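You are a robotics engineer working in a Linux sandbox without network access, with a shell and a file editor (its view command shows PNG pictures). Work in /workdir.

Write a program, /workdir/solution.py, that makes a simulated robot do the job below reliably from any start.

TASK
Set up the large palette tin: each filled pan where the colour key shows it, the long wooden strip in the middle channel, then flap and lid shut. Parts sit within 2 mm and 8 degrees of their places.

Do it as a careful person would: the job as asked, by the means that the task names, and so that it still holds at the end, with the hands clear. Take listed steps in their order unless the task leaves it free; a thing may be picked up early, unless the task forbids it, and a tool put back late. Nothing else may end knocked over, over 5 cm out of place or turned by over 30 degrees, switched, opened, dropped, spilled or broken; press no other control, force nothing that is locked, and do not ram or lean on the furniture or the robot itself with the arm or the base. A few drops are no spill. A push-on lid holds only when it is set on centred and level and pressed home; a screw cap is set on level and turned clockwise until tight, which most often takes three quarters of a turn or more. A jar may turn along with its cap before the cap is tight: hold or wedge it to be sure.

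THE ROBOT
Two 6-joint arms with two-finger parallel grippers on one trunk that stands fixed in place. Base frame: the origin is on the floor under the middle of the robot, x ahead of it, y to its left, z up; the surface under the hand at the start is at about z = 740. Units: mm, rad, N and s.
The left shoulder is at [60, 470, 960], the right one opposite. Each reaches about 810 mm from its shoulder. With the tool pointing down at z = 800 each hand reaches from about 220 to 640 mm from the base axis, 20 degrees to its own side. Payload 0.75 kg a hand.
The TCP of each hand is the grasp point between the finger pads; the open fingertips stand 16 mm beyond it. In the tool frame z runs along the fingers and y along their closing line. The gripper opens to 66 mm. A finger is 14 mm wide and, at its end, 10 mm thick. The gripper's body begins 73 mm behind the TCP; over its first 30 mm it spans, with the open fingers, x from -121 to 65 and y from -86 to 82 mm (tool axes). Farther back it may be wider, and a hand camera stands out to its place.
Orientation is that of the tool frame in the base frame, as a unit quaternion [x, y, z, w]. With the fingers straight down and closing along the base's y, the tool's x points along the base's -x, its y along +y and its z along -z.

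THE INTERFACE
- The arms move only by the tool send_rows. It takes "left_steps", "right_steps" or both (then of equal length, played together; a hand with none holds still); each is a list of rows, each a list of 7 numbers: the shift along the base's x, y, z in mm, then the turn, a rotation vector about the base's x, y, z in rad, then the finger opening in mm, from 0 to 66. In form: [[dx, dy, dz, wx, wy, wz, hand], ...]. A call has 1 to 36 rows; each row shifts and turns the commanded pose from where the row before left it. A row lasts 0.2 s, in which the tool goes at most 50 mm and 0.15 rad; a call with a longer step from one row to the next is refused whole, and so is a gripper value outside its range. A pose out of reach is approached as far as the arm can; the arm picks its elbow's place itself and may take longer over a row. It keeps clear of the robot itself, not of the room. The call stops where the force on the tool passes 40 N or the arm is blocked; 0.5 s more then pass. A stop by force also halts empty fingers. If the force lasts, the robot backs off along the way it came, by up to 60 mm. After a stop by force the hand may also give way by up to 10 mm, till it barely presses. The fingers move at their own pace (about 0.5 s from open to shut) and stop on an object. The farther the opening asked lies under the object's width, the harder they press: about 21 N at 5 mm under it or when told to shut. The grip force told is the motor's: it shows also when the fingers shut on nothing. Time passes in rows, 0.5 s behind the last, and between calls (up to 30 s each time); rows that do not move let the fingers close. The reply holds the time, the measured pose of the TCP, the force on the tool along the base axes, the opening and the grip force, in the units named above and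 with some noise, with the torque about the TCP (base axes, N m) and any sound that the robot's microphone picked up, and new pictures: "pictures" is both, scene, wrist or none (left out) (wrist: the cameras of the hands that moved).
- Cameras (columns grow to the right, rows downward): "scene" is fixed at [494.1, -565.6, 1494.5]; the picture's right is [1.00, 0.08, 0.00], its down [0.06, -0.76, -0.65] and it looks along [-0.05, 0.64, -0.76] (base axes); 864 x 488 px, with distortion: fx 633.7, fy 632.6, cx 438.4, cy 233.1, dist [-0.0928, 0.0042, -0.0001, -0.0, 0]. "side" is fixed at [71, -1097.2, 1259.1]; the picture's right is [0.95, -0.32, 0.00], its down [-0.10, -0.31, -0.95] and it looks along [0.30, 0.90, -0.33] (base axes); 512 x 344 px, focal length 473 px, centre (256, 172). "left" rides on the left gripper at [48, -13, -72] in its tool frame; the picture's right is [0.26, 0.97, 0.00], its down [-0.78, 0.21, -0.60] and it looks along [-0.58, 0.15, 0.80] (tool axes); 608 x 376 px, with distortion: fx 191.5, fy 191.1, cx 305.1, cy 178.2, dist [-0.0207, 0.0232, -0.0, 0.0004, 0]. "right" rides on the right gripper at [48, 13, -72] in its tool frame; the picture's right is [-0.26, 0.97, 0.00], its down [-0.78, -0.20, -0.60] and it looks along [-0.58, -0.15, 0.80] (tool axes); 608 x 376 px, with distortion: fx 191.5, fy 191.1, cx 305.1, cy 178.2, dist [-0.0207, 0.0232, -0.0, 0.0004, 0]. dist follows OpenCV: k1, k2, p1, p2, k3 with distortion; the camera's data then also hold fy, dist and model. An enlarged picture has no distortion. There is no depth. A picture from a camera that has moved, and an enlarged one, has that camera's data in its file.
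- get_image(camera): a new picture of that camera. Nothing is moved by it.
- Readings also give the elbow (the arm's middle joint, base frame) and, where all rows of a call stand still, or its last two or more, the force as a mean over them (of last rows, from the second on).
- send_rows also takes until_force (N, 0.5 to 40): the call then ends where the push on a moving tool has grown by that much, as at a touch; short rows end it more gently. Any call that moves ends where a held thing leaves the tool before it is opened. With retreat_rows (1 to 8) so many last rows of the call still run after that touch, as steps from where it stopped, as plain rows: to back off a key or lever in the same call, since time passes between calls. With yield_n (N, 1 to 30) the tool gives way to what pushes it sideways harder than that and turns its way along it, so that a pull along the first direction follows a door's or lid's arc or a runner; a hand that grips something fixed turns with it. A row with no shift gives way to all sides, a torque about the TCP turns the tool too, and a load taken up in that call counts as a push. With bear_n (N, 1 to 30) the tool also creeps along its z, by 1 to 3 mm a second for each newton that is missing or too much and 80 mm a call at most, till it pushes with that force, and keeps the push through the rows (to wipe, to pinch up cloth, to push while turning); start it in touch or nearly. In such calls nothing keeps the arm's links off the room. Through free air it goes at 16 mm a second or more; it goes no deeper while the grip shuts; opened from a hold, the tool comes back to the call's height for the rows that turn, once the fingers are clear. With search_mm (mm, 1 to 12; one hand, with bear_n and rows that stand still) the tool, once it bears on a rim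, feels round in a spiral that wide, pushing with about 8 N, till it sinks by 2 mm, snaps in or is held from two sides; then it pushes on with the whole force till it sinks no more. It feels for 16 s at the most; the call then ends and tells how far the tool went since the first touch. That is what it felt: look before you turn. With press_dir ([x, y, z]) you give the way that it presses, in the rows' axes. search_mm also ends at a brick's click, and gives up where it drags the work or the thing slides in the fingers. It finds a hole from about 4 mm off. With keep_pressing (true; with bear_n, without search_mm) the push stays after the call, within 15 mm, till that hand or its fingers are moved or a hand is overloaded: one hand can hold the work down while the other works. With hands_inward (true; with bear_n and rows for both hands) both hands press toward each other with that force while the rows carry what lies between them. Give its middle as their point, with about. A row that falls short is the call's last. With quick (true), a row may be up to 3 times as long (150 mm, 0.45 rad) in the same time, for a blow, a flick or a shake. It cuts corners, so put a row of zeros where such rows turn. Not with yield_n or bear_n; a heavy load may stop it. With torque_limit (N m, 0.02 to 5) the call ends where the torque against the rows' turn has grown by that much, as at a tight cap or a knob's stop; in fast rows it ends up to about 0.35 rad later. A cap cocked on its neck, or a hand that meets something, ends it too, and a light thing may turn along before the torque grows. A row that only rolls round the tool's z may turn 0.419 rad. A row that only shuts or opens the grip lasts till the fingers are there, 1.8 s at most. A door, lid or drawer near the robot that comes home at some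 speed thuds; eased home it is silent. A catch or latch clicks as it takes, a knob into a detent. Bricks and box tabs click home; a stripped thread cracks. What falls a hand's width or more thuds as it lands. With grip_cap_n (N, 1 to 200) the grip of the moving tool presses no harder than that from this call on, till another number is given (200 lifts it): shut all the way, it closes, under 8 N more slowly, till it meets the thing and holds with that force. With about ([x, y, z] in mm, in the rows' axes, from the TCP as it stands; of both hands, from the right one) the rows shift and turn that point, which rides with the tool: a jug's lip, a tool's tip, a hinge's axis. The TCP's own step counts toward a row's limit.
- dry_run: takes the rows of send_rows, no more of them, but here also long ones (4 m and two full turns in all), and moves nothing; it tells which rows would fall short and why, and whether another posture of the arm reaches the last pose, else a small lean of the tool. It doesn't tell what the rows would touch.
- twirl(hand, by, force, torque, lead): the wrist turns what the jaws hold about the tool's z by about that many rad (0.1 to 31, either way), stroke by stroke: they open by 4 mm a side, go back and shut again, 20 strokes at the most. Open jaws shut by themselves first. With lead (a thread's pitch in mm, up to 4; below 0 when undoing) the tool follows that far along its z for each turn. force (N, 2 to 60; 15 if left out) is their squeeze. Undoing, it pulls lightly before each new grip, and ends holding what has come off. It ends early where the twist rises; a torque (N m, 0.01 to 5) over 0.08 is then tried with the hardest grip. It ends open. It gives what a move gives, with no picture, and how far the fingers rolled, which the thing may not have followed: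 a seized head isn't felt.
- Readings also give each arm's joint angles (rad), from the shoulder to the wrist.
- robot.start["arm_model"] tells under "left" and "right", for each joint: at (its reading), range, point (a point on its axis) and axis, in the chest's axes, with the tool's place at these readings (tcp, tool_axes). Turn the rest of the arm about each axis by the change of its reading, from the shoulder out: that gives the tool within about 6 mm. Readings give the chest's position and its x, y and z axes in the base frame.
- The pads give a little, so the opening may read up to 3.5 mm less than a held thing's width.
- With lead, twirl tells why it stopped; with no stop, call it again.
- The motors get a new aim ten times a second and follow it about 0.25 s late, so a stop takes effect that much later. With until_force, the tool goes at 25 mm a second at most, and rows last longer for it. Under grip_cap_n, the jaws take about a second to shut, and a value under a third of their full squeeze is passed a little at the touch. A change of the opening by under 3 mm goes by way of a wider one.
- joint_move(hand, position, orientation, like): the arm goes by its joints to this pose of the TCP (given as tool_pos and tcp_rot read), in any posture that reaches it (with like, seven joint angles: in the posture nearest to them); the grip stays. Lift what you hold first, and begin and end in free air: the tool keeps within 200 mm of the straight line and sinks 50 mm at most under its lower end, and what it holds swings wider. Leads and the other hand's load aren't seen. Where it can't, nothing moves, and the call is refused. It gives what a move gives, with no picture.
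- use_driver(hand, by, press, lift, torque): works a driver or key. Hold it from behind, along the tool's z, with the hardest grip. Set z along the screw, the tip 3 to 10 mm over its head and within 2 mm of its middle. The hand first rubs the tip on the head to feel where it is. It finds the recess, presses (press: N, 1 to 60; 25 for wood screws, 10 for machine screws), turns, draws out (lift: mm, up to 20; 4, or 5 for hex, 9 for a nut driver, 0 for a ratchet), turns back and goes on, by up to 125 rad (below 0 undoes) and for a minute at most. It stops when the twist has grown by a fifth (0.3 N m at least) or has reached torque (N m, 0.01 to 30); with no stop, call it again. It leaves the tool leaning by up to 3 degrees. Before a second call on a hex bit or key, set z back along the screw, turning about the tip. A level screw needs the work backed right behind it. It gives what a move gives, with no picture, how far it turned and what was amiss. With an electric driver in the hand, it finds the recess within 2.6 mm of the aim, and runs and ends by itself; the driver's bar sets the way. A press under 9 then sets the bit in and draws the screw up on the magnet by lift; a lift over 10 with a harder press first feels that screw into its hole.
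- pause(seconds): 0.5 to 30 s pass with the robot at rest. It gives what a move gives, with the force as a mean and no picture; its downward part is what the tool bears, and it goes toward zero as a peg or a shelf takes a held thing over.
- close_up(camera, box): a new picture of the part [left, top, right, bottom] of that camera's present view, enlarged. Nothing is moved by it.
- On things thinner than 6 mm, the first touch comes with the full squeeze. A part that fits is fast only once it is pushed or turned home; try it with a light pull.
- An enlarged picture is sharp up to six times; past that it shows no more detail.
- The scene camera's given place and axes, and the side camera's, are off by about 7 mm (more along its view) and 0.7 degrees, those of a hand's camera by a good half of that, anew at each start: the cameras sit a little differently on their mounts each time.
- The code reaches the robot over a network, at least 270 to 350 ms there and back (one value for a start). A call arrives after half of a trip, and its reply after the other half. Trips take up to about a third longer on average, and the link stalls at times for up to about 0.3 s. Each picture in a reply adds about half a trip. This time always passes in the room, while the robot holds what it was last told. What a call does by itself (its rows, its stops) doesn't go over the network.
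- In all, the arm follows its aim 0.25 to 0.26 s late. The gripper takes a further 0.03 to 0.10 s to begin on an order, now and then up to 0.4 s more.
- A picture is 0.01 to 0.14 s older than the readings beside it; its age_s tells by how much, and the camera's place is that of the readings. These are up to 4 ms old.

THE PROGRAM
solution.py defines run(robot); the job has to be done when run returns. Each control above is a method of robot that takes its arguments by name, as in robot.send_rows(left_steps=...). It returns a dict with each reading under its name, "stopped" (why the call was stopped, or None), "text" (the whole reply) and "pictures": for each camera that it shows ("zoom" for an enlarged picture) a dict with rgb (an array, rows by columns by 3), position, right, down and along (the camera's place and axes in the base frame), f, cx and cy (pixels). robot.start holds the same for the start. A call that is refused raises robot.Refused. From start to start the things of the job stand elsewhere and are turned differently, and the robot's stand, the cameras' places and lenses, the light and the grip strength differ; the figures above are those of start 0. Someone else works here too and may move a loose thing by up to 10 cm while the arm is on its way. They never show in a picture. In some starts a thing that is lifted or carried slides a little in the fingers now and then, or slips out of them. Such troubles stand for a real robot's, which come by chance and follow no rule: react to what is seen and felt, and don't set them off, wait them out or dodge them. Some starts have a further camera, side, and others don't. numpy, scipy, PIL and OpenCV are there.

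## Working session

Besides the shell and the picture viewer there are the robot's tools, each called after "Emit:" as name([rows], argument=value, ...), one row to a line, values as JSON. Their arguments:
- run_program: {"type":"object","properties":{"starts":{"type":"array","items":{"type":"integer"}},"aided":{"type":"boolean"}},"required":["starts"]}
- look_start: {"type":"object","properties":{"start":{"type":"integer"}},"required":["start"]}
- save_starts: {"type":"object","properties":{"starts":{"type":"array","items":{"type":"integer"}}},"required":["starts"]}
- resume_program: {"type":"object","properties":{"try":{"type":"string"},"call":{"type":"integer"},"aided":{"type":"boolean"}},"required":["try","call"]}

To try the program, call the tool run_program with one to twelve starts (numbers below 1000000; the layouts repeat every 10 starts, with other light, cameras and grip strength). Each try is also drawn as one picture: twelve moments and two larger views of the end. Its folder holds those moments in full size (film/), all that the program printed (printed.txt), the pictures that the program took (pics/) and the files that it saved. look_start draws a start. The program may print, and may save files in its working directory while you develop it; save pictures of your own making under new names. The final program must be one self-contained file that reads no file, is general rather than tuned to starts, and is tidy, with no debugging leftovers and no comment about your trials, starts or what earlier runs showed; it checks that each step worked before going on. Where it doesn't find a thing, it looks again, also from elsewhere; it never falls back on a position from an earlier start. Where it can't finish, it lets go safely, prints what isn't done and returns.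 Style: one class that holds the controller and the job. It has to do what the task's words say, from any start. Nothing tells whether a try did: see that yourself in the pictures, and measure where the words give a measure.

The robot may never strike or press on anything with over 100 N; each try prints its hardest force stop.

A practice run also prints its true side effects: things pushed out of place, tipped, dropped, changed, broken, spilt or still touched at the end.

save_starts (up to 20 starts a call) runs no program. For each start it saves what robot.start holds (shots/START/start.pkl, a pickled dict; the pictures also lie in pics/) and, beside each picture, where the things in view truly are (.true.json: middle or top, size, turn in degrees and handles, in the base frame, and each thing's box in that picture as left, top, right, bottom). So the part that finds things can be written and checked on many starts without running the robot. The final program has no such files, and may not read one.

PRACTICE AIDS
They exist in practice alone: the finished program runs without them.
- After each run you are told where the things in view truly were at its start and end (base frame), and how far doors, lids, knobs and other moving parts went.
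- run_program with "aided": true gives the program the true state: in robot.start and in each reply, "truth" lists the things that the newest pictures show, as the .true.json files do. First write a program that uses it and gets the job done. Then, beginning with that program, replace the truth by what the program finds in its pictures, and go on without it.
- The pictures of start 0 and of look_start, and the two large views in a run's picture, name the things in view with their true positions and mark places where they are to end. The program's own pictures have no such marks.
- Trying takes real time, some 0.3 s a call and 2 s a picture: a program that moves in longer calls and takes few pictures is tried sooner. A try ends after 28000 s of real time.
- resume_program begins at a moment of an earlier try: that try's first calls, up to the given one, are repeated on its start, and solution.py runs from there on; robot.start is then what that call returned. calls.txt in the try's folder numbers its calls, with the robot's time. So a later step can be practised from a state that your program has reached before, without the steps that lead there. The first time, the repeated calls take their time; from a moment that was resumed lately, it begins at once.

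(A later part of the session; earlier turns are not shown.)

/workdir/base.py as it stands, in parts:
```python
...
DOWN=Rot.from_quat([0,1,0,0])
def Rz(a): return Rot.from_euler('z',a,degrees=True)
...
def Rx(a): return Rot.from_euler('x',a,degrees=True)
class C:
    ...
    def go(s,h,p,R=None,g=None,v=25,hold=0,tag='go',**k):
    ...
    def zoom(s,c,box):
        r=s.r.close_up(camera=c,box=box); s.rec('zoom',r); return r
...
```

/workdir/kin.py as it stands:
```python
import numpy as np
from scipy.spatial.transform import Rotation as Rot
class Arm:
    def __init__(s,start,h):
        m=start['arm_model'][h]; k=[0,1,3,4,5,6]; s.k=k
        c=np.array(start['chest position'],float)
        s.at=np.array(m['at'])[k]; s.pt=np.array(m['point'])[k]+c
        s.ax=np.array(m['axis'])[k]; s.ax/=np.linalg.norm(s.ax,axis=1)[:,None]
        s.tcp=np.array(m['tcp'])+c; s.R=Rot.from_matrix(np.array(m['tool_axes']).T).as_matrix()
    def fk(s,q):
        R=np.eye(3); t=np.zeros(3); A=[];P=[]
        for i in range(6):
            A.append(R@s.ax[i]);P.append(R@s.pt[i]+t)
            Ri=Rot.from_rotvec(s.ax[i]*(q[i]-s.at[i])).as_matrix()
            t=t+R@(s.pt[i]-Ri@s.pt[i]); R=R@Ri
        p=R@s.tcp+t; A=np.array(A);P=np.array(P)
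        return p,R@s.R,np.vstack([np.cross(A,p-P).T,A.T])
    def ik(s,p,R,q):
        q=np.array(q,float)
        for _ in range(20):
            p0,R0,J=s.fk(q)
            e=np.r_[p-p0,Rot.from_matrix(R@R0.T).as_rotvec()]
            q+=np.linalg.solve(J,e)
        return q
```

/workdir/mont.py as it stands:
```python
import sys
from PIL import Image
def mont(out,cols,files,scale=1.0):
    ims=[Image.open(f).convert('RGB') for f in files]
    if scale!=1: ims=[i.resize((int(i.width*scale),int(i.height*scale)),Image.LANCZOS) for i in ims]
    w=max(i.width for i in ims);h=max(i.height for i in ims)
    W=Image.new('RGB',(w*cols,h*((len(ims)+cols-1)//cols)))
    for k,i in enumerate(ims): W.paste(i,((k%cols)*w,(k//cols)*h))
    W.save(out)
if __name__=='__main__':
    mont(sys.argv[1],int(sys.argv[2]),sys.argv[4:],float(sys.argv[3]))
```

Emit:
run_program(starts=[0])

```text
start 0: the program ran to its end; ended at 12 s after 23 calls; force stops 0; side effects: none; picture: runs/008_start0/film.png
truly, at the start (base frame, mm): large palette tin middle [434.0, -51.0, 748.0], turned -89.0 degrees; filled pan middle [250.0, 48.0, 745.0], turned 48.0 degrees; filled pan middle [331.0, -127.0, 745.0], turned 157.0 degrees; filled pan middle [441.0, 114.0, 745.0], turned -149.0 degrees; filled pan middle [284.0, -80.0, 745.0], turned 42.0 degrees; filled pan middle [522.0, -162.0, 745.0], turned -85.0 degrees; filled pan middle [285.0, -204.0, 745.0], turned 85.0 degrees; filled pan middle [269.0, 125.0, 745.0], turned -70.0 degrees; filled pan middle [323.0, 79.0, 745.0], turned -160.0 degrees; filled pan middle [460.0, -169.0, 745.0], turned -65.0 degrees; filled pan middle [433.0, -227.0, 745.0], turned 94.0 degrees; filled pan middle [580.0, -189.0,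 745.0], turned 66.0 degrees; filled pan middle [380.0, -179.0, 745.0], turned -61.0 degrees; filled pan middle [563.0, 106.0, 745.0], turned 106.0 degrees; long wooden strip middle [444.0, 67.0, 745.0], turned 3.0 degrees; large tin flap middle [337.0, -54.0, 757.0], turned to 180.0 degrees (shut 0.0, open 180.0)
truly, at the end (base frame, mm): large palette tin middle [434.0, -51.0, 748.0], turned -89.0 degrees; filled pan middle [250.0, 48.0, 745.0], turned 48.0 degrees; filled pan middle [331.0, -127.0, 745.0], turned 157.0 degrees; filled pan middle [441.0, 114.0, 745.0], turned -149.0 degrees; filled pan middle [284.0, -80.0, 745.0], turned 42.0 degrees; filled pan middle [522.0, -162.0, 745.0], turned -85.0 degrees; filled pan middle [285.0, -204.0, 745.0], turned 85.0 degrees; filled pan middle [269.0, 125.0, 745.0], turned -70.0 degrees; filled pan middle [323.0, 79.0, 745.0], turned -160.0 degrees; filled pan middle [460.0, -169.0, 745.0], turned -65.0 degrees; filled pan middle [433.0, -227.0, 745.0], turned 94.0 degrees; filled pan middle [580.0, -189.0, 745.0], turned 66.0 degrees; filled pan middle [380.0, -179.0, 745.0], turned -61.0 degrees; filled pan middle [563.0, 106.0, 745.0], turned 106.0 degrees; long wooden strip middle [444.0, 67.0, 745.0], turned 3.0 degrees; large tin flap middle [337.0, -54.0, 757.0], turned to 180.0 degrees (shut 0.0, open 180.0)
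truly, parts that move: large tin flap turns from 0 (shut) to 180 (open) degrees: 180 at the start, 180 to 180 on the way, 180 at the end
 fall short: row 3 (row 3: the arm would meet the robot's body; short by 55.0 mm and 0.0 rad; no clear posture reaches the last pose from here)
down 820 right hand would fall short: row 3 (row 3: the arm would meet the robot's body; short by 37.0 mm and 0.0 rad; no clear posture reaches the last pose from here)
down 860 every row is in reach
z90 757 right hand would fall short: row 3 (row 3: the arm would meet the robot's body; short by 95.0 mm and 0.0 rad; no clear posture reaches the last pose from here)
z90 780 right hand would fall short: row 3 (row 3: the arm would meet the robot's body; short by 88.0 mm and 0.0 rad; no clear posture reaches the last pose from here)
z90 820 right hand would fall short: row 3 (row 3: the arm would meet the robot's body; short by 73.0 mm and 0.0 rad; no clear posture reaches the last pose from here)
z90 860 every row is in reach
z180 757 right hand would fall short: row 3 (row 3: the arm would meet the robot's body; short by 55.0 mm and 0.0 rad; no clear posture reaches the last pose from here)
z180 780 right hand would fall short: row 3 (row 3: the arm would meet the robot's body; short by 55.0 mm and 0.0 rad; no clear posture reaches the last pose from here)
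z180 820 right hand would fall short: row 3 (row 3: the arm would meet the robot's body; short by 37.0 mm and 0.0 rad; no clear posture reaches the last pose from here)
z180 860 every row is in reach
l20 757 right hand would fall short: row 3 (row 3: the arm would meet the robot's body; short by 118.0 mm and 0.0 rad; no clear posture reaches the last pose from here)
l20 780 right hand would fall short: row 3 (row 3: the arm would meet the robot's body; short by 108.0 mm and 0.0 rad; no clear posture reaches the last pose from here)
l20 820 right hand would fall short: row 3 (row 3: the arm would meet the robot's body; short by 38.0 mm and 0.0 rad; no clear posture reaches the last pose from here)
l20 860 every row is in reach
l20z90 757 right hand would fall short: row 3 (row 3: the arm would meet the robot's body; short by 140.0 mm and 0.0 rad; no clear posture reaches the last pose from here)
l20z90 780 right hand would fall short: row 3 (row 3: the arm would meet the robot's body; short by 126.0 mm and 0.0 rad; no clear posture reaches the last pose from here)
l20z90 820 right hand would fall short: row 3 (row 3: the arm would meet the robot's body; short by 91.0 mm and 0.0 rad; no clear posture reaches the last pose from here)
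l20z90 860 every row is in reach
```

```bash
cd /workdir && d=$(ls -d runs/* | tail -1); head -c 2500 $d/printed.txt
```

```text
2.0 left cmd [ 330.  260. 1034.] err [-0.4 -1.1  1.2] [0.1 0.5 0.1] F [6.3, -5.7, 2.5] None
4.3 right cmd [ 350. -150.  900.] err [-3.4  1.1  4.4] [ 0.2 -0.3  0.3] F [-0.2, 0.8, 2.4] None
{'stopped': None, 'text': "right hand would fall short: row 3 (row 3: the arm would meet the robot's body; short by 85.0 mm and 0.0 rad; no clear posture reaches the last pose from here)", 'right hand would fall short': "row 3 (row 3: the arm would meet the robot's body; short by 85.0 mm and 0.0 rad; no clear posture reaches the last pose from here)", 'pictures': {}}
right hand would fall short: row 3 (row 3: the arm would meet the robot's body; short by 85.0 mm and 0.0 rad; no clear posture reaches the last pose from here)
down 757 right hand would fall short: row 3 (row 3: the arm would meet the robot's body; short by 87.0 mm and 0.0 rad; no clear posture reaches the last pose from here)
down 780 right hand would fall short: row 3 (row 3: the arm would meet the robot's body; short by 55.0 mm and 0.0 rad; no clear posture reaches the last pose from here)
down 820 right hand would fall short: row 3 (row 3: the arm would meet the robot's body; short by 37.0 mm and 0.0 rad; no clear posture reaches the last pose from here)
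down 860 every row is in reach
z90 757 right hand would fall short: row 3 (row 3: the arm would meet the robot's body; short by 95.0 mm and 0.0 rad; no clear posture reaches the last pose from here)
z90 780 right hand would fall short: row 3 (row 3: the arm would meet the robot's body; short by 88.0 mm and 0.0 rad; no clear posture reaches the last pose from here)
z90 820 right hand would fall short: row 3 (row 3: the arm would meet the robot's body; short by 73.0 mm and 0.0 rad; no clear posture reaches the last pose from here)
z90 860 every row is in reach
z180 757 right hand would fall short: row 3 (row 3: the arm would meet the robot's body; short by 55.0 mm and 0.0 rad; no clear posture reaches the last pose from here)
z180 780 right hand would fall short: row 3 (row 3: the arm would meet the robot's body; short by 55.0 mm and 0.0 rad; no clear posture reaches the last pose from here)
z180 820 right hand would fall short: row 3 (row 3: the arm would meet the robot's body; short by 37.0 mm and 0.0 rad; no clear posture reaches the last pose from here)
z180 860 every row is in reach
l20 757 right hand would fall short: row 3 (row 3: the arm would meet the robot's body; short by 118.0 mm and 0.0 rad; no clear posture reaches the last pose from here)
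l20
```

```bash
cd /workdir && cat > e.py <<'EOF'
def exp(c,robot):
    h='right'
    c.go('left',[330,260,1034])
    g=36
    def pose(tip,th):
        R=Rz(1)*Rx(th)*DOWN; z=R.apply([0,0,1]); u=R.apply([0,1,0])
        return np.array(tip)-16*z+g/2*u,R
    def to(tip,th,it=1,**k):
        p,R=pose(tip,th)
        r=c.go(h,p+off,R,g=g,hold=1,**k)
        for i in range(it-1):
            off[:]+=0.8*(p-np.array(r[h+'_tool_pos'])); r=c.go(h,p+off,R,hold=1)
        print('  tip err',(np.array(r[h+'_tool_pos'])-p).round(1),[l for l in r['text'].split('\n') if not l.startswith(('left','chest','right','time'))])
    off=np.zeros(3)
    to([303,-150,820],38)
    to([303,-148,765],38,2,v=10)
    to([303,-146,746],38,2,v=5)
    c.zoom(h,[200,80,420,217])
    to([303,-126,746],38,2,v=4)
    c.zoom(h,[200,80,420,217])
    for phi in (5,10,20,30,45):
        a=np.radians(phi); to([385-82*np.cos(a)-9*np.sin(a),-124,757+82*np.sin(a)-9*np.cos(a)],38,v=6)
    c.zoom(h,[100,20,520,282])
    c.zoom('scene',[280,180,560,338])
    a=np.radians(45); to([385-90*np.cos(a)-14*np.sin(a),-160,757+90*np.sin(a)-14*np.cos(a)],38,v=6)
    r=robot.pause(seconds=2); print(r['text'][-200:])
    to([280,-200,900],20)
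    c.zoom('scene',[280,180,560,338])
EOF
cat kin.py base.py e.py > solution.py
```

```text
(no output)
```

Emit:
run_program(starts=[0])

```text
start 0: the program ran to its end; ended at 34 s after 21 calls; force stops 0; side effects: none; picture: runs/009_start0/film.png
truly, at the start (base frame, mm): large palette tin middle [434.0, -51.0, 748.0], turned -89.0 degrees; filled pan middle [250.0, 48.0, 745.0], turned 48.0 degrees; filled pan middle [331.0, -127.0, 745.0], turned 157.0 degrees; filled pan middle [441.0, 114.0, 745.0], turned -149.0 degrees; filled pan middle [284.0, -80.0, 745.0], turned 42.0 degrees; filled pan middle [522.0, -162.0, 745.0], turned -85.0 degrees; filled pan middle [285.0, -204.0, 745.0], turned 85.0 degrees; filled pan middle [269.0, 125.0, 745.0], turned -70.0 degrees; filled pan middle [323.0, 79.0, 745.0], turned -160.0 degrees; filled pan middle [460.0, -169.0, 745.0], turned -65.0 degrees; filled pan middle [433.0, -227.0, 745.0], turned 94.0 degrees; filled pan middle [580.0, -189.0, 745.0], turned 66.0 degrees; filled pan middle [380.0, -179.0, 745.0], turned -61.0 degrees; filled pan middle [563.0, 106.0, 745.0], turned 106.0 degrees; long wooden strip middle [444.0, 67.0, 745.0], turned 3.0 degrees; large tin flap middle [337.0, -54.0, 757.0], turned to 180.0 degrees (shut 0.0, open 180.0)
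truly, at the end (base frame, mm): large palette tin middle [433.0, -50.0, 748.0], turned -90.0 degrees; filled pan middle [250.0, 48.0, 745.0], turned 48.0 degrees; filled pan middle [332.0, -126.0, 745.0], turned 157.0 degrees; filled pan middle [441.0, 114.0, 745.0], turned -149.0 degrees; filled pan middle [284.0, -80.0, 745.0], turned 42.0 degrees; filled pan middle [522.0, -162.0, 745.0], turned -85.0 degrees; filled pan middle [285.0, -204.0, 745.0], turned 85.0 degrees; filled pan middle [269.0, 125.0, 745.0], turned -70.0 degrees; filled pan middle [323.0, 79.0, 745.0], turned -160.0 degrees; filled pan middle [460.0, -169.0, 745.0], turned -65.0 degrees; filled pan middle [433.0, -227.0, 745.0], turned 94.0 degrees; filled pan middle [580.0, -189.0, 745.0], turned 66.0 degrees; filled pan middle [380.0, -179.0, 745.0], turned -61.0 degrees; filled pan middle [563.0, 106.0, 745.0], turned 106.0 degrees; long wooden strip middle [444.0, 67.0, 745.0], turned 3.0 degrees; thumb nut middle [295.0, -297.0, 746.0], turned -90.0 degrees
truly, parts that move: large tin flap turns from 0 (shut) to 180 (open) degrees: 180 at the start, 141 to 180 on the way, 180 at the end
1.9 left cmd [ 330.  260. 1034.] err [ 0.2 -1.3  1.3] [0.1 0.5 0.2] F [6.4, -5.7, 2.5] None
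4.9 right cmd [ 302.9 -145.7  843.7] err [-1.6 -0.9  3.9] [ 0.5 -0.3 -0.1] F [0.6, 1.5, 4.6] None
  tip err [-1.6 -0.9  3.9] []
7.2 right cmd [ 302.9 -143.7  788.7] err [-0.7 -2.9  4.9] [ 0.5 -0.1 -0.9] F [1.0, -0.2, 3.5] None
8.5 right cmd [ 303.5 -141.3  784.8] err [-3.5 -4.8  2.3] [ 0.2  0.2 -0.9] F [-2.4, -3.6, 3.7] None
  tip err [-2.9 -2.4 -1.6] []
10.4 right cmd [ 303.5 -139.3  765.8] err [-3.4 -6.1  1.8] [ 0.2  0.2 -0.9] F [-3.7, -5.5, 8.0] None
11.7 right cmd [ 305.8 -136.3  767.4] err [-3.4 -4.9  1.2] [ 0.2  0.  -0.7] F [-4.2, -4.1, 3.1] None
  tip err [-0.5  0.5 -1.1] []
14.4 right cmd [ 305.8 -116.3  767.4] err [-2.7 -5.6  1.2] [ 0.2  0.  -0.7] F [-3.8, -3.6, 4.1] None
15.7 right cmd [ 305.6 -116.1  768.3] err [-2.7 -6.  -0. ] [-0.1  0.2 -0.8] F [-1.7, -2.9, 1.0] None
  tip err [-0.  -0.4 -1.4] []
17.7 right cmd [ 305.2 -114.1  777.5] err [-5.2 -7.7 -7.3] [-0.7  0.9 -0.8] F [0.4, -0.4, -5.4] None
  tip err [-2.5 -2.1 -8.7] []
19.2 right cmd [ 305.3 -114.1  784.7] err [-4.3 -6.9 -7.5] [-0.6  0.7 -0.6] F [1.2, 0.7, -6.0] None
  tip err [-1.6 -1.3 -8.9] []
20.9 right cmd [ 307.5 -114.1  798.9] err [-6.3 -7.2 -9. ] [-0.8  0.8 -0.6] F [0.7, -0.2, -6.6] None
  tip err [ -3.6  -1.6 -10.4] []
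22.6 right cmd [ 312.1 -114.1  812.5] err [-8.5 -5.5 -9.4] [-0.8  1.  -0. ] F [-1.0, -0.6, -5.8] None
  tip err [ -5.8   0.1 -10.8] []
24.5 right cmd [ 323.3 -114.1  830.9] err [ -9.5  -4.7 -10.1] [-0.8  1.  -0. ] F [-1.4, 0.2, -6.3] None
  tip err [ -6.8   0.9 -11.5] []
28.2 right cmd [ 314.1 -150.1  833. ] err [-4.6 -0.9 -3.6] [-0.2  0.5 -0.3] F [4.1, 4.2, -3.5] None
  tip err [-1.9  4.7 -5. ] []
ght_joint angles: [0.66, 0.293, 0.0, 2.22, 1.239, 0.55, -0.422]
right_elbow: [173.4, -381.5, 1228.6]
chest position: [-0.1, -0.1, 959.9]
chest axes: [[1.0, 0.0, 0.0], [0.0, 1.0, 0.0], [0.0, 0.0, 1.0]]
32.9 right cmd [ 282.5 -183.   919.8] err [-4.5 -4.4 -6.3] [-0.4  0.7 -0.4] F [1.6, -0.4, -4.8] None
  tip err [-1.8  1.2 -7.7] []
```

```bash
cd /workdir && d=$(ls -d runs/* | tail -1); python3 mont.py my/a.png 3 0.6 $(ls $d/pics/*.png | grep -v 000_ | grep -v _left)
```

```text
(no output)
```

View /workdir/my/a.png

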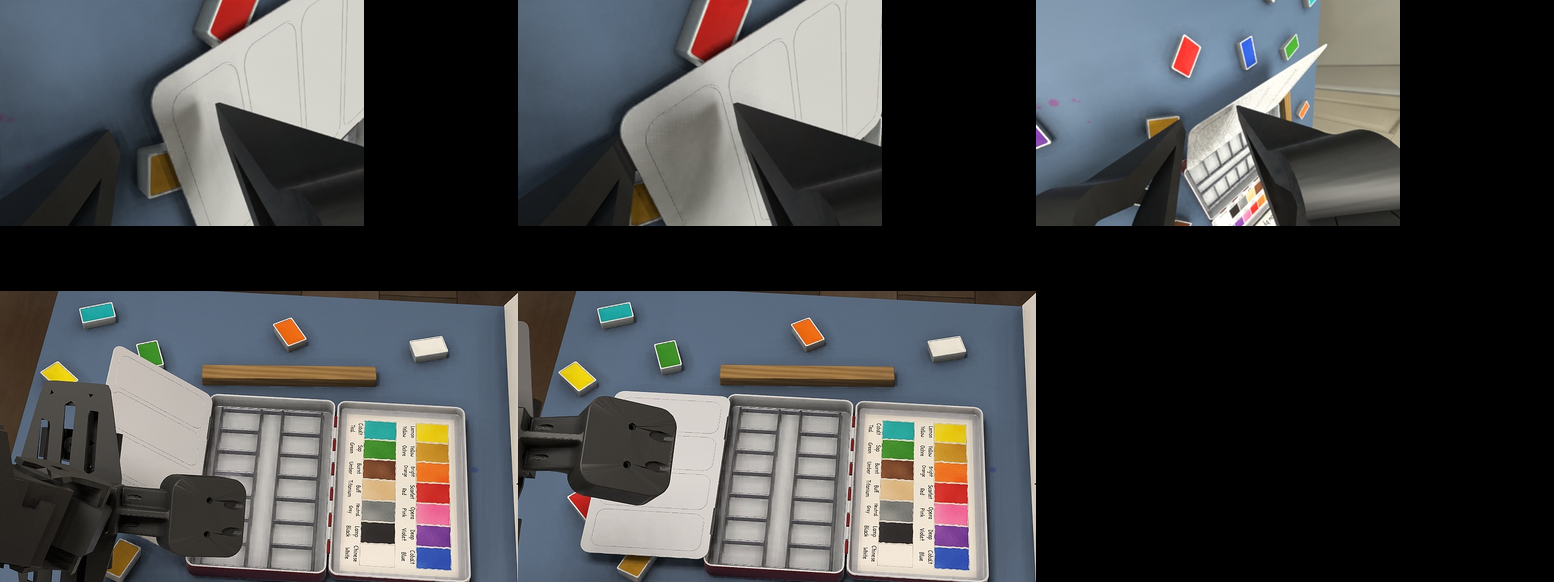

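```bash
cd /workdir && cat > e.py <<'EOF'
def exp(c,robot):
    h='right'
    c.go('left',[330,260,1034])
    th=np.radians(38); z=np.array([0,np.sin(th),-np.cos(th)])
    def pose(phi,y,g,r=80,sh=0):
        # sh: where the flap edge is inside the gap (-1 on lower finger)
        a=np.radians(phi); e=np.array([-np.cos(a),0,np.sin(a)])
        x=e-z*(e@z); x/=np.linalg.norm(x); u=np.cross(z,x)
        R=Rot.from_matrix(np.c_[x,u,z])
        E=np.array([385,y,757])+r*e
        return E-sh*g/2*u-3*z,R
    def to(p,R,g,it=1,**k):
        r=c.go(h,p+off,R,g=g,hold=1,**k)
        for i in range(it-1):
            off[:]+=0.8*(p-np.array(r[h+'_tool_pos'])); r=c.go(h,p+off,R,hold=1)
        print('  tip err',(np.array(r[h+'_tool_pos'])-p).round(1),[l for l in r['text'].split('\n') if not l.startswith(('left','chest','right','time'))])
    off=np.zeros(3)
    p,R=pose(0,-133,36,84,-1)
    to(p+[0,-15,60],R,36)
    to(p+[0,-15,15],R,36,2,v=10)
    to(p+[0,-12,0],R,36,2,v=5)
    to(p,R,36,2,v=4)
    for phi in (8,16,24,32,40,50,60,70,80):
        to(*pose(phi,-133,24,78,-1 if phi<20 else 0),24,v=6)
    to(*pose(90,-133,8,78),8,3,v=6)
    box=[190,150,330,260]
    c.zoom('side',box)
    to(*pose(90,-133,66,78),66,1,v=6)
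    robot.pause(seconds=3)
    c.zoom('side',box)
    for phi in (98,106,114,82,74,66):
        to(*pose(90,-133,8,78),8,1,v=6)
        to(*pose(phi,-133,8,78),8,3,v=6)
        c.zoom('side',box)
        to(*pose(phi,-133,66,78),66,1,v=6)
        robot.pause(seconds=3)
        c.zoom('side',box)
        to(*pose(90,-133,66,78),66,1,v=6)
    to(*pose(90,-133,8,78),8,3,v=6)
    to(*pose(90,-133,30,78),30,1,v=6)
    p,R=pose(90,-133,30,78); to(p-60*z,R,30)
    robot.pause(seconds=10)
EOF
cat kin.py base.py e.py > solution.py
```

```text
(no output)
```

Emit:
run_program(starts=[0])

```text
start 0: the program ran to its end; ended at 151 s after 84 calls; force stops 0; side effects: none; picture: runs/010_start0/film.png
truly, at the start (base frame, mm): large palette tin middle [434.0, -51.0, 748.0], turned -89.0 degrees; filled pan middle [250.0, 48.0, 745.0], turned 48.0 degrees; filled pan middle [331.0, -127.0, 745.0], turned 157.0 degrees; filled pan middle [441.0, 114.0, 745.0], turned -149.0 degrees; filled pan middle [284.0, -80.0, 745.0], turned 42.0 degrees; filled pan middle [522.0, -162.0, 745.0], turned -85.0 degrees; filled pan middle [285.0, -204.0, 745.0], turned 85.0 degrees; filled pan middle [269.0, 125.0, 745.0], turned -70.0 degrees; filled pan middle [323.0, 79.0, 745.0], turned -160.0 degrees; filled pan middle [460.0, -169.0, 745.0], turned -65.0 degrees; filled pan middle [433.0, -227.0, 745.0], turned 94.0 degrees; filled pan middle [580.0, -189.0, 745.0], turned 66.0 degrees; filled pan middle [380.0, -179.0, 745.0], turned -61.0 degrees; filled pan middle [563.0, 106.0, 745.0], turned 106.0 degrees; long wooden strip middle [444.0, 67.0, 745.0], turned 3.0 degrees; large tin flap middle [337.0, -54.0, 757.0], turned to 180.0 degrees (shut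 0.0, open 180.0)
truly, at the end (base frame, mm): large palette tin middle [435.0, -49.0, 748.0], turned -90.0 degrees; filled pan middle [250.0, 48.0, 745.0], turned 48.0 degrees; filled pan middle [331.0, -127.0, 745.0], turned 157.0 degrees; filled pan middle [441.0, 114.0, 745.0], turned -149.0 degrees; filled pan middle [284.0, -80.0, 745.0], turned 42.0 degrees; filled pan middle [522.0, -162.0, 745.0], turned -85.0 degrees; filled pan middle [285.0, -204.0, 745.0], turned 85.0 degrees; filled pan middle [305.0, -4.0, 745.0], turned -85.0 degrees; filled pan middle [269.0, 125.0, 745.0], turned -70.0 degrees; filled pan middle [323.0, 79.0, 745.0], turned -160.0 degrees; filled pan middle [460.0, -169.0, 745.0], turned -65.0 degrees; filled pan middle [433.0, -227.0, 745.0], turned 94.0 degrees; filled pan middle [580.0, -189.0, 745.0], turned 66.0 degrees; filled pan middle [380.0, -179.0, 745.0], turned -61.0 degrees; filled pan middle [563.0, 106.0, 745.0], turned 106.0 degrees; long wooden strip middle [444.0, 67.0, 745.0], turned 3.0 degrees
truly, parts that move: large tin flap turns from 0 (shut) to 180 (open) degrees: 180 at the start, 175.1 to 180 on the way, 180 at the end
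-1.1 -4.8 -6.2] [-1.5  0.5 -0.9] F [6.6, 3.5, -3.9] None
91.8 right cmd [ 375.6 -130.3  842.5] err [-0.8 -4.5 -6.6] [-1.5  0.5 -0.9] F [6.9, 2.7, -5.1] None
  tip err [ 0.7  0.  -0.7] []
94.5 right cmd [ 375.6 -130.3  842.5] err [-1.1 -4.1 -6.3] [-1.2  0.5 -0.8] F [0.7, -0.6, 1.1] None
  tip err [ 0.4  0.4 -0.4] []
100.3 right cmd [ 386.5 -130.3  843.3] err [-7.1 -2.1 -2. ] [-1.7 -0.   0.1] F [-4.6, -2.8, 1.4] None
  tip err [-5.6  2.4  3.9] []
102.0 right cmd [ 386.5 -130.3  843.3] err [-6.2 -1.9 -1.5] [-1.6  0.1 -0.1] F [-4.1, -2.6, 1.0] None
  tip err [-4.7  2.6  4.4] []
103.9 right cmd [ 365.  -130.3  840.3] err [-1.7 -4.2 -7.2] [-1.5  0.4 -0.9] F [6.2, 3.8, -4.5] None
105.2 right cmd [ 365.1 -130.5  841.3] err [-1.8 -3.8 -6.6] [-1.3  0.2 -0.9] F [5.5, 3.7, -4.5] None
106.5 right cmd [ 365.3 -131.   841. ] err [-2.4 -3.4 -6.3] [-1.3  0.2 -0.9] F [5.7, 3.5, -4.4] None
  tip err [-0.6  0.4  0.4] []
109.3 right cmd [ 365.3 -131.   841. ] err [-2.5 -3.3 -6.2] [-1.2  0.1 -0.9] F [0.8, 0.2, 0.5] None
  tip err [-0.7  0.5  0.5] []
115.5 right cmd [ 386.8 -131.   844. ] err [-7.2 -2.3 -0.6] [-1.4  0.  -0. ] F [-6.3, -3.1, 1.1] None
  tip err [-5.4  1.5  6. ] []
117.5 right cmd [ 386.8 -131.   844. ] err [-5.2 -2.4 -1.4] [-1.7  0.1 -0.5] F [-4.8, -3.7, 1.4] None
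  tip err [-3.4  1.4  5.2] []
119.8 right cmd [ 355.1 -131.   837.3] err [-0.2 -4.7 -6.1] [-1.1  0.3 -1.1] F [7.1, 2.7, -3.5] None
121.1 right cmd [ 353.8 -130.3  836.8] err [-0.6 -4.2 -5.6] [-1.1  0.3 -1.1] F [6.3, 3.8, -3.8] None
122.5 right cmd [ 353.8 -130.6  836.3] err [-0.8 -3.9 -5. ] [-1.1  0.3 -1.1] F [6.5, 4.5, -3.7] None
  tip err [-0.3  0.3  0.7] []
125.2 right cmd [ 353.8 -130.6  836.3] err [-0.3 -3.1 -4.2] [-0.9 -0.1 -0.9] F [-0.9, -0.3, 1.6] None
  tip err [0.2 1.1 1.5] []
131.8 right cmd [ 385.6 -130.6  843.1] err [-6.9 -2.  -0.9] [-1.6 -0.   0.1] F [-5.3, -3.2, 1.1] None
  tip err [-6.3  2.2  4.8] []
133.7 right cmd [ 385.6 -130.6  843.1] err [-6.1 -2.  -0.7] [-1.6  0.3 -0.3] F [-5.5, -3.0, 0.8] None
135.0 right cmd [ 390.  -132.4  839. ] err [-6.7 -2.5 -0.1] [-1.8  0.4 -0.3] F [-6.1, -2.4, 2.8] None
136.3 right cmd [ 391.3 -132.3  837.8] err [-7.5 -2.1 -0.6] [-1.8  0.4 -0.3] F [-6.7, -3.2, 2.8] None
  tip err [-1.2  0.4 -0.2] []
138.2 right cmd [ 391.3 -132.3  837.8] err [-6.6 -2.4 -0.9] [-1.9  0.2 -0.2] F [1.6, 1.4, -1.2] None
  tip err [-0.3  0.1 -0.5] []
139.9 right cmd [ 391.3 -169.3  885.1] err [-2.8  0.7 -7. ] [-1.8  0.5 -0.3] F [6.3, 4.1, -4.3] None
  tip err [ 3.5  3.2 -6.5] []
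```

```bash
cd /workdir && d=$(ls -d runs/* | tail -1); grep -c OUT $d/printed.txt; python3 mont.py my/a.png 4 0.7 $(ls $d/pics/*.png | grep -v 000_ | grep -v _left)
```

```text
0
```

View /workdir/my/a.png

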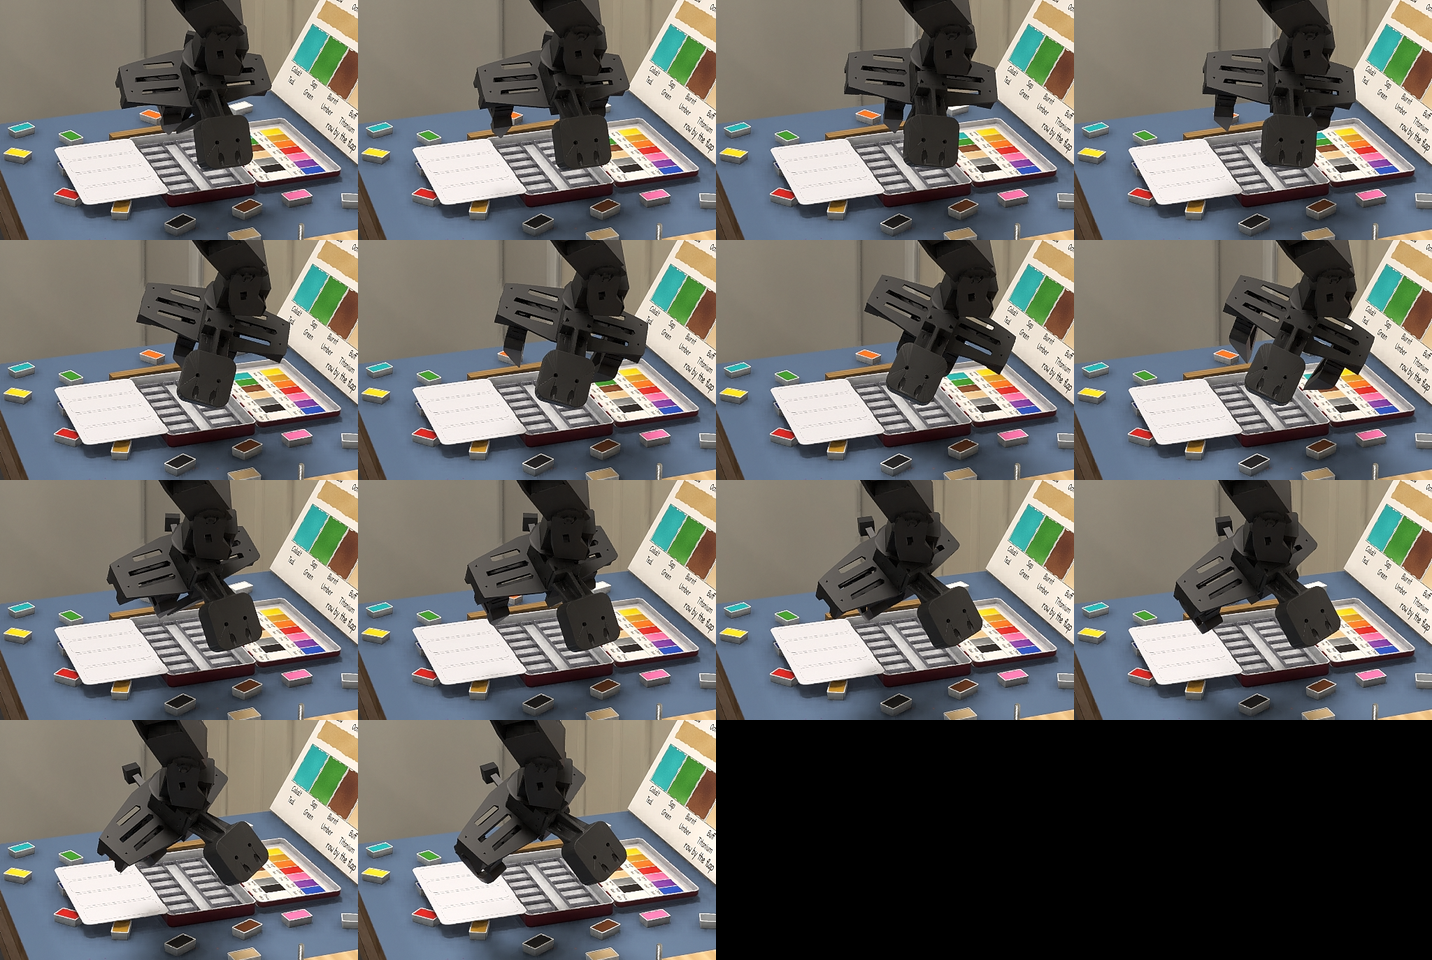

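```bash
cd /workdir && python3 - <<'EOF'
s=open('e.py').read()
s=s.replace("return E-sh*g/2*u-3*z,R","return E-sh*g/2*u+dz*z,R").replace("def pose(phi,y,g,r=80,sh=0):","def pose(phi,y,g,r=80,sh=0,dz=4):")
s=s.replace("pose(0,-133,36,84,-1)","pose(0,-133,36,84,-1,-2)")
s=s.replace("to(*pose(phi,-133,24,78,-1 if phi<20 else 0),24,v=6)","g=36*np.cos(np.radians(phi))**1.5+4; to(*pose(phi,-131,g,78,-1),g,v=6)")
s=s.replace("box=[190,150,330,260]","box=[190,170,310,260]").replace("        c.zoom('side',box)\n        to(*pose(phi,-133,66","        to(*pose(phi,-133,66")
s=s.replace("c.zoom('side',box)","c.zoom(h,[150,0,460,192])")
open('e.py','w').write(s)
EOF
cat kin.py base.py e.py > solution.py
```

```text
(no output)
```

Emit:
run_program(starts=[0])

```text
start 0: the program ran to its end; ended at 147 s after 78 calls; force stops 0; side effects: none; picture: runs/011_start0/film.png
truly, at the start (base frame, mm): large palette tin middle [434.0, -51.0, 748.0], turned -89.0 degrees; filled pan middle [250.0, 48.0, 745.0], turned 48.0 degrees; filled pan middle [331.0, -127.0, 745.0], turned 157.0 degrees; filled pan middle [441.0, 114.0, 745.0], turned -149.0 degrees; filled pan middle [284.0, -80.0, 745.0], turned 42.0 degrees; filled pan middle [522.0, -162.0, 745.0], turned -85.0 degrees; filled pan middle [285.0, -204.0, 745.0], turned 85.0 degrees; filled pan middle [269.0, 125.0, 745.0], turned -70.0 degrees; filled pan middle [323.0, 79.0, 745.0], turned -160.0 degrees; filled pan middle [460.0, -169.0, 745.0], turned -65.0 degrees; filled pan middle [433.0, -227.0, 745.0], turned 94.0 degrees; filled pan middle [580.0, -189.0, 745.0], turned 66.0 degrees; filled pan middle [380.0, -179.0, 745.0], turned -61.0 degrees; filled pan middle [563.0, 106.0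, 745.0], turned 106.0 degrees; long wooden strip middle [444.0, 67.0, 745.0], turned 3.0 degrees; large tin flap middle [337.0, -54.0, 757.0], turned to 180.0 degrees (shut 0.0, open 180.0)
truly, at the end (base frame, mm): large palette tin middle [438.0, -43.0, 748.0], turned -93.0 degrees; filled pan middle [250.0, 48.0, 745.0], turned 48.0 degrees; filled pan middle [331.0, -127.0, 745.0], turned 157.0 degrees; filled pan middle [441.0, 114.0, 745.0], turned -149.0 degrees; filled pan middle [284.0, -80.0, 745.0], turned 42.0 degrees; filled pan middle [522.0, -162.0, 745.0], turned -85.0 degrees; filled pan middle [285.0, -204.0, 745.0], turned 85.0 degrees; filled pan middle [305.0, -4.0, 745.0], turned -85.0 degrees; filled pan middle [269.0, 125.0, 745.0], turned -70.0 degrees; filled pan middle [323.0, 79.0, 745.0], turned -160.0 degrees; filled pan middle [460.0, -169.0, 745.0], turned -65.0 degrees; filled pan middle [433.0, -227.0, 745.0], turned 94.0 degrees; filled pan middle [580.0, -189.0, 745.0], turned 66.0 degrees; filled pan middle [380.0, -179.0, 745.0], turned -61.0 degrees; filled pan middle [563.0, 106.0, 745.0], turned 106.0 degrees; long wooden strip middle [444.0, 67.0, 745.0], turned 3.0 degrees
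truly, parts that move: large tin flap turns from 0 (shut) to 180 (open) degrees: 180 at the start, 87.9 to 180 on the way, 87.9 at the end
 -4.1 -5.9] [-1.4  0.5 -0.6] F [6.5, 3.3, -5.1] None
90.0 right cmd [ 375.4 -126.5  836.8] err [-1.4 -4.2 -6.5] [-1.5  0.3 -0.6] F [6.8, 3.1, -4.4] None
  tip err [-0.1 -0.2 -0.8] []
92.4 right cmd [ 375.4 -126.5  836.8] err [-0.8 -4.  -6.5] [-1.5  0.2 -0.8] F [1.8, 1.7, -0.5] None
  tip err [ 0.5  0.  -0.8] []
98.4 right cmd [ 386.2 -126.5  837.6] err [-6.5 -1.  -1. ] [-1.4 -0.1  0.2] F [-5.9, -2.9, 2.0] None
  tip err [-5.3  3.   4.8] []
100.1 right cmd [ 386.2 -126.5  837.6] err [-6.  -1.3 -0.8] [-1.7  0.1  0. ] F [-3.7, -1.6, -0.2] None
  tip err [-4.8  2.7  5. ] []
101.9 right cmd [ 364.7 -126.5  834.6] err [-1.7 -3.4 -6.5] [-1.5  0.5 -1.1] F [6.6, 3.5, -3.7] None
103.3 right cmd [ 365.1 -127.   835.2] err [-2.4 -2.9 -6.7] [-1.5  0.5 -1.1] F [6.6, 4.6, -3.7] None
104.5 right cmd [ 365.8 -127.5  835.4] err [-3.7 -2.6 -6.7] [-1.5  0.6 -0.9] F [5.2, 4.5, -4.7] None
  tip err [-1.4  0.4 -0.1] []
106.6 right cmd [ 365.8 -127.5  835.4] err [-4.  -2.6 -6.7] [-1.6  0.5 -0.9] F [0.8, 0.3, 0.3] None
  tip err [-1.7  0.4 -0.1] []
112.9 right cmd [ 387.3 -127.5  838.4] err [-7.3 -1.3 -0.2] [-1.5 -0.2 -0.2] F [-5.5, -4.6, 1.8] None
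  tip err [-5.   1.7  6.4] []
114.6 right cmd [ 387.3 -127.5  838.4] err [-6.9 -0.9 -0.2] [-1.6  0.4 -0.2] F [-6.3, -2.8, 1.3] None
  tip err [-4.6  2.1  6.4] []
116.9 right cmd [ 355.6 -127.5  831.7] err [-0.3 -3.5 -5.1] [-1.3  0.6 -1.4] F [5.3, 3.9, -4.1] None
118.2 right cmd [ 353.9 -127.1  830.5] err [-0.9 -3.5 -4.9] [-1.3  0.5 -1.2] F [6.2, 4.4, -4.2] None
119.5 right cmd [ 354.2 -127.1  830.1] err [-1.4 -3.5 -4.4] [-1.3  0.5 -1.2] F [6.2, 4.3, -2.8] None
  tip err [-0.5 -0.1  0.6] []
121.2 right cmd [ 354.2 -127.1  830.1] err [-1.5 -3.3 -4.2] [-1.2  0.3 -0.9] F [4.3, 2.3, -2.8] None
  tip err [-0.6  0.1  0.8] []
128.0 right cmd [ 385.9 -127.1  836.8] err [-7.2 -0.8  0.6] [-1.5  0.2  0.3] F [-6.3, -3.3, 1.3] None
  tip err [-6.3  2.6  5.6] []
129.7 right cmd [ 385.9 -127.1  836.8] err [-5.9 -1.8 -0.2] [-1.8  0.2 -0.4] F [-5.0, -2.8, 1.4] None
131.0 right cmd [ 389.9 -128.4  833. ] err [-7.2 -2.2  0.1] [-1.9  0.3 -0.5] F [-5.8, -3.0, 3.2] None
132.3 right cmd [ 391.7 -128.3  832. ] err [-7.  -1.6 -0.5] [-1.8  0.4 -0.3] F [-5.9, -3.4, 1.9] None
  tip err [-0.3  0.6 -0.3] []
134.2 right cmd [ 391.7 -128.3  832. ] err [-6.6 -2.1 -0.8] [-2.1  0.3 -0.3] F [-1.3, -1.7, -0.8] None
  tip err [ 0.1  0.1 -0.6] []
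135.9 right cmd [ 391.7 -165.3  879.3] err [-3.4  1.2 -6.6] [-1.9  0.6  0.1] F [5.9, 4.4, -3.8] None
  tip err [ 3.3  3.4 -6.4] []
```

```bash
cd /workdir && d=$(ls -d runs/* | tail -1); grep -c OUT $d/printed.txt; python3 mont.py my/a.png 4 0.5 $(ls $d/pics/*.png | grep -v 000_ | grep -v _left)
```

```text
0
```

View /workdir/my/a.png

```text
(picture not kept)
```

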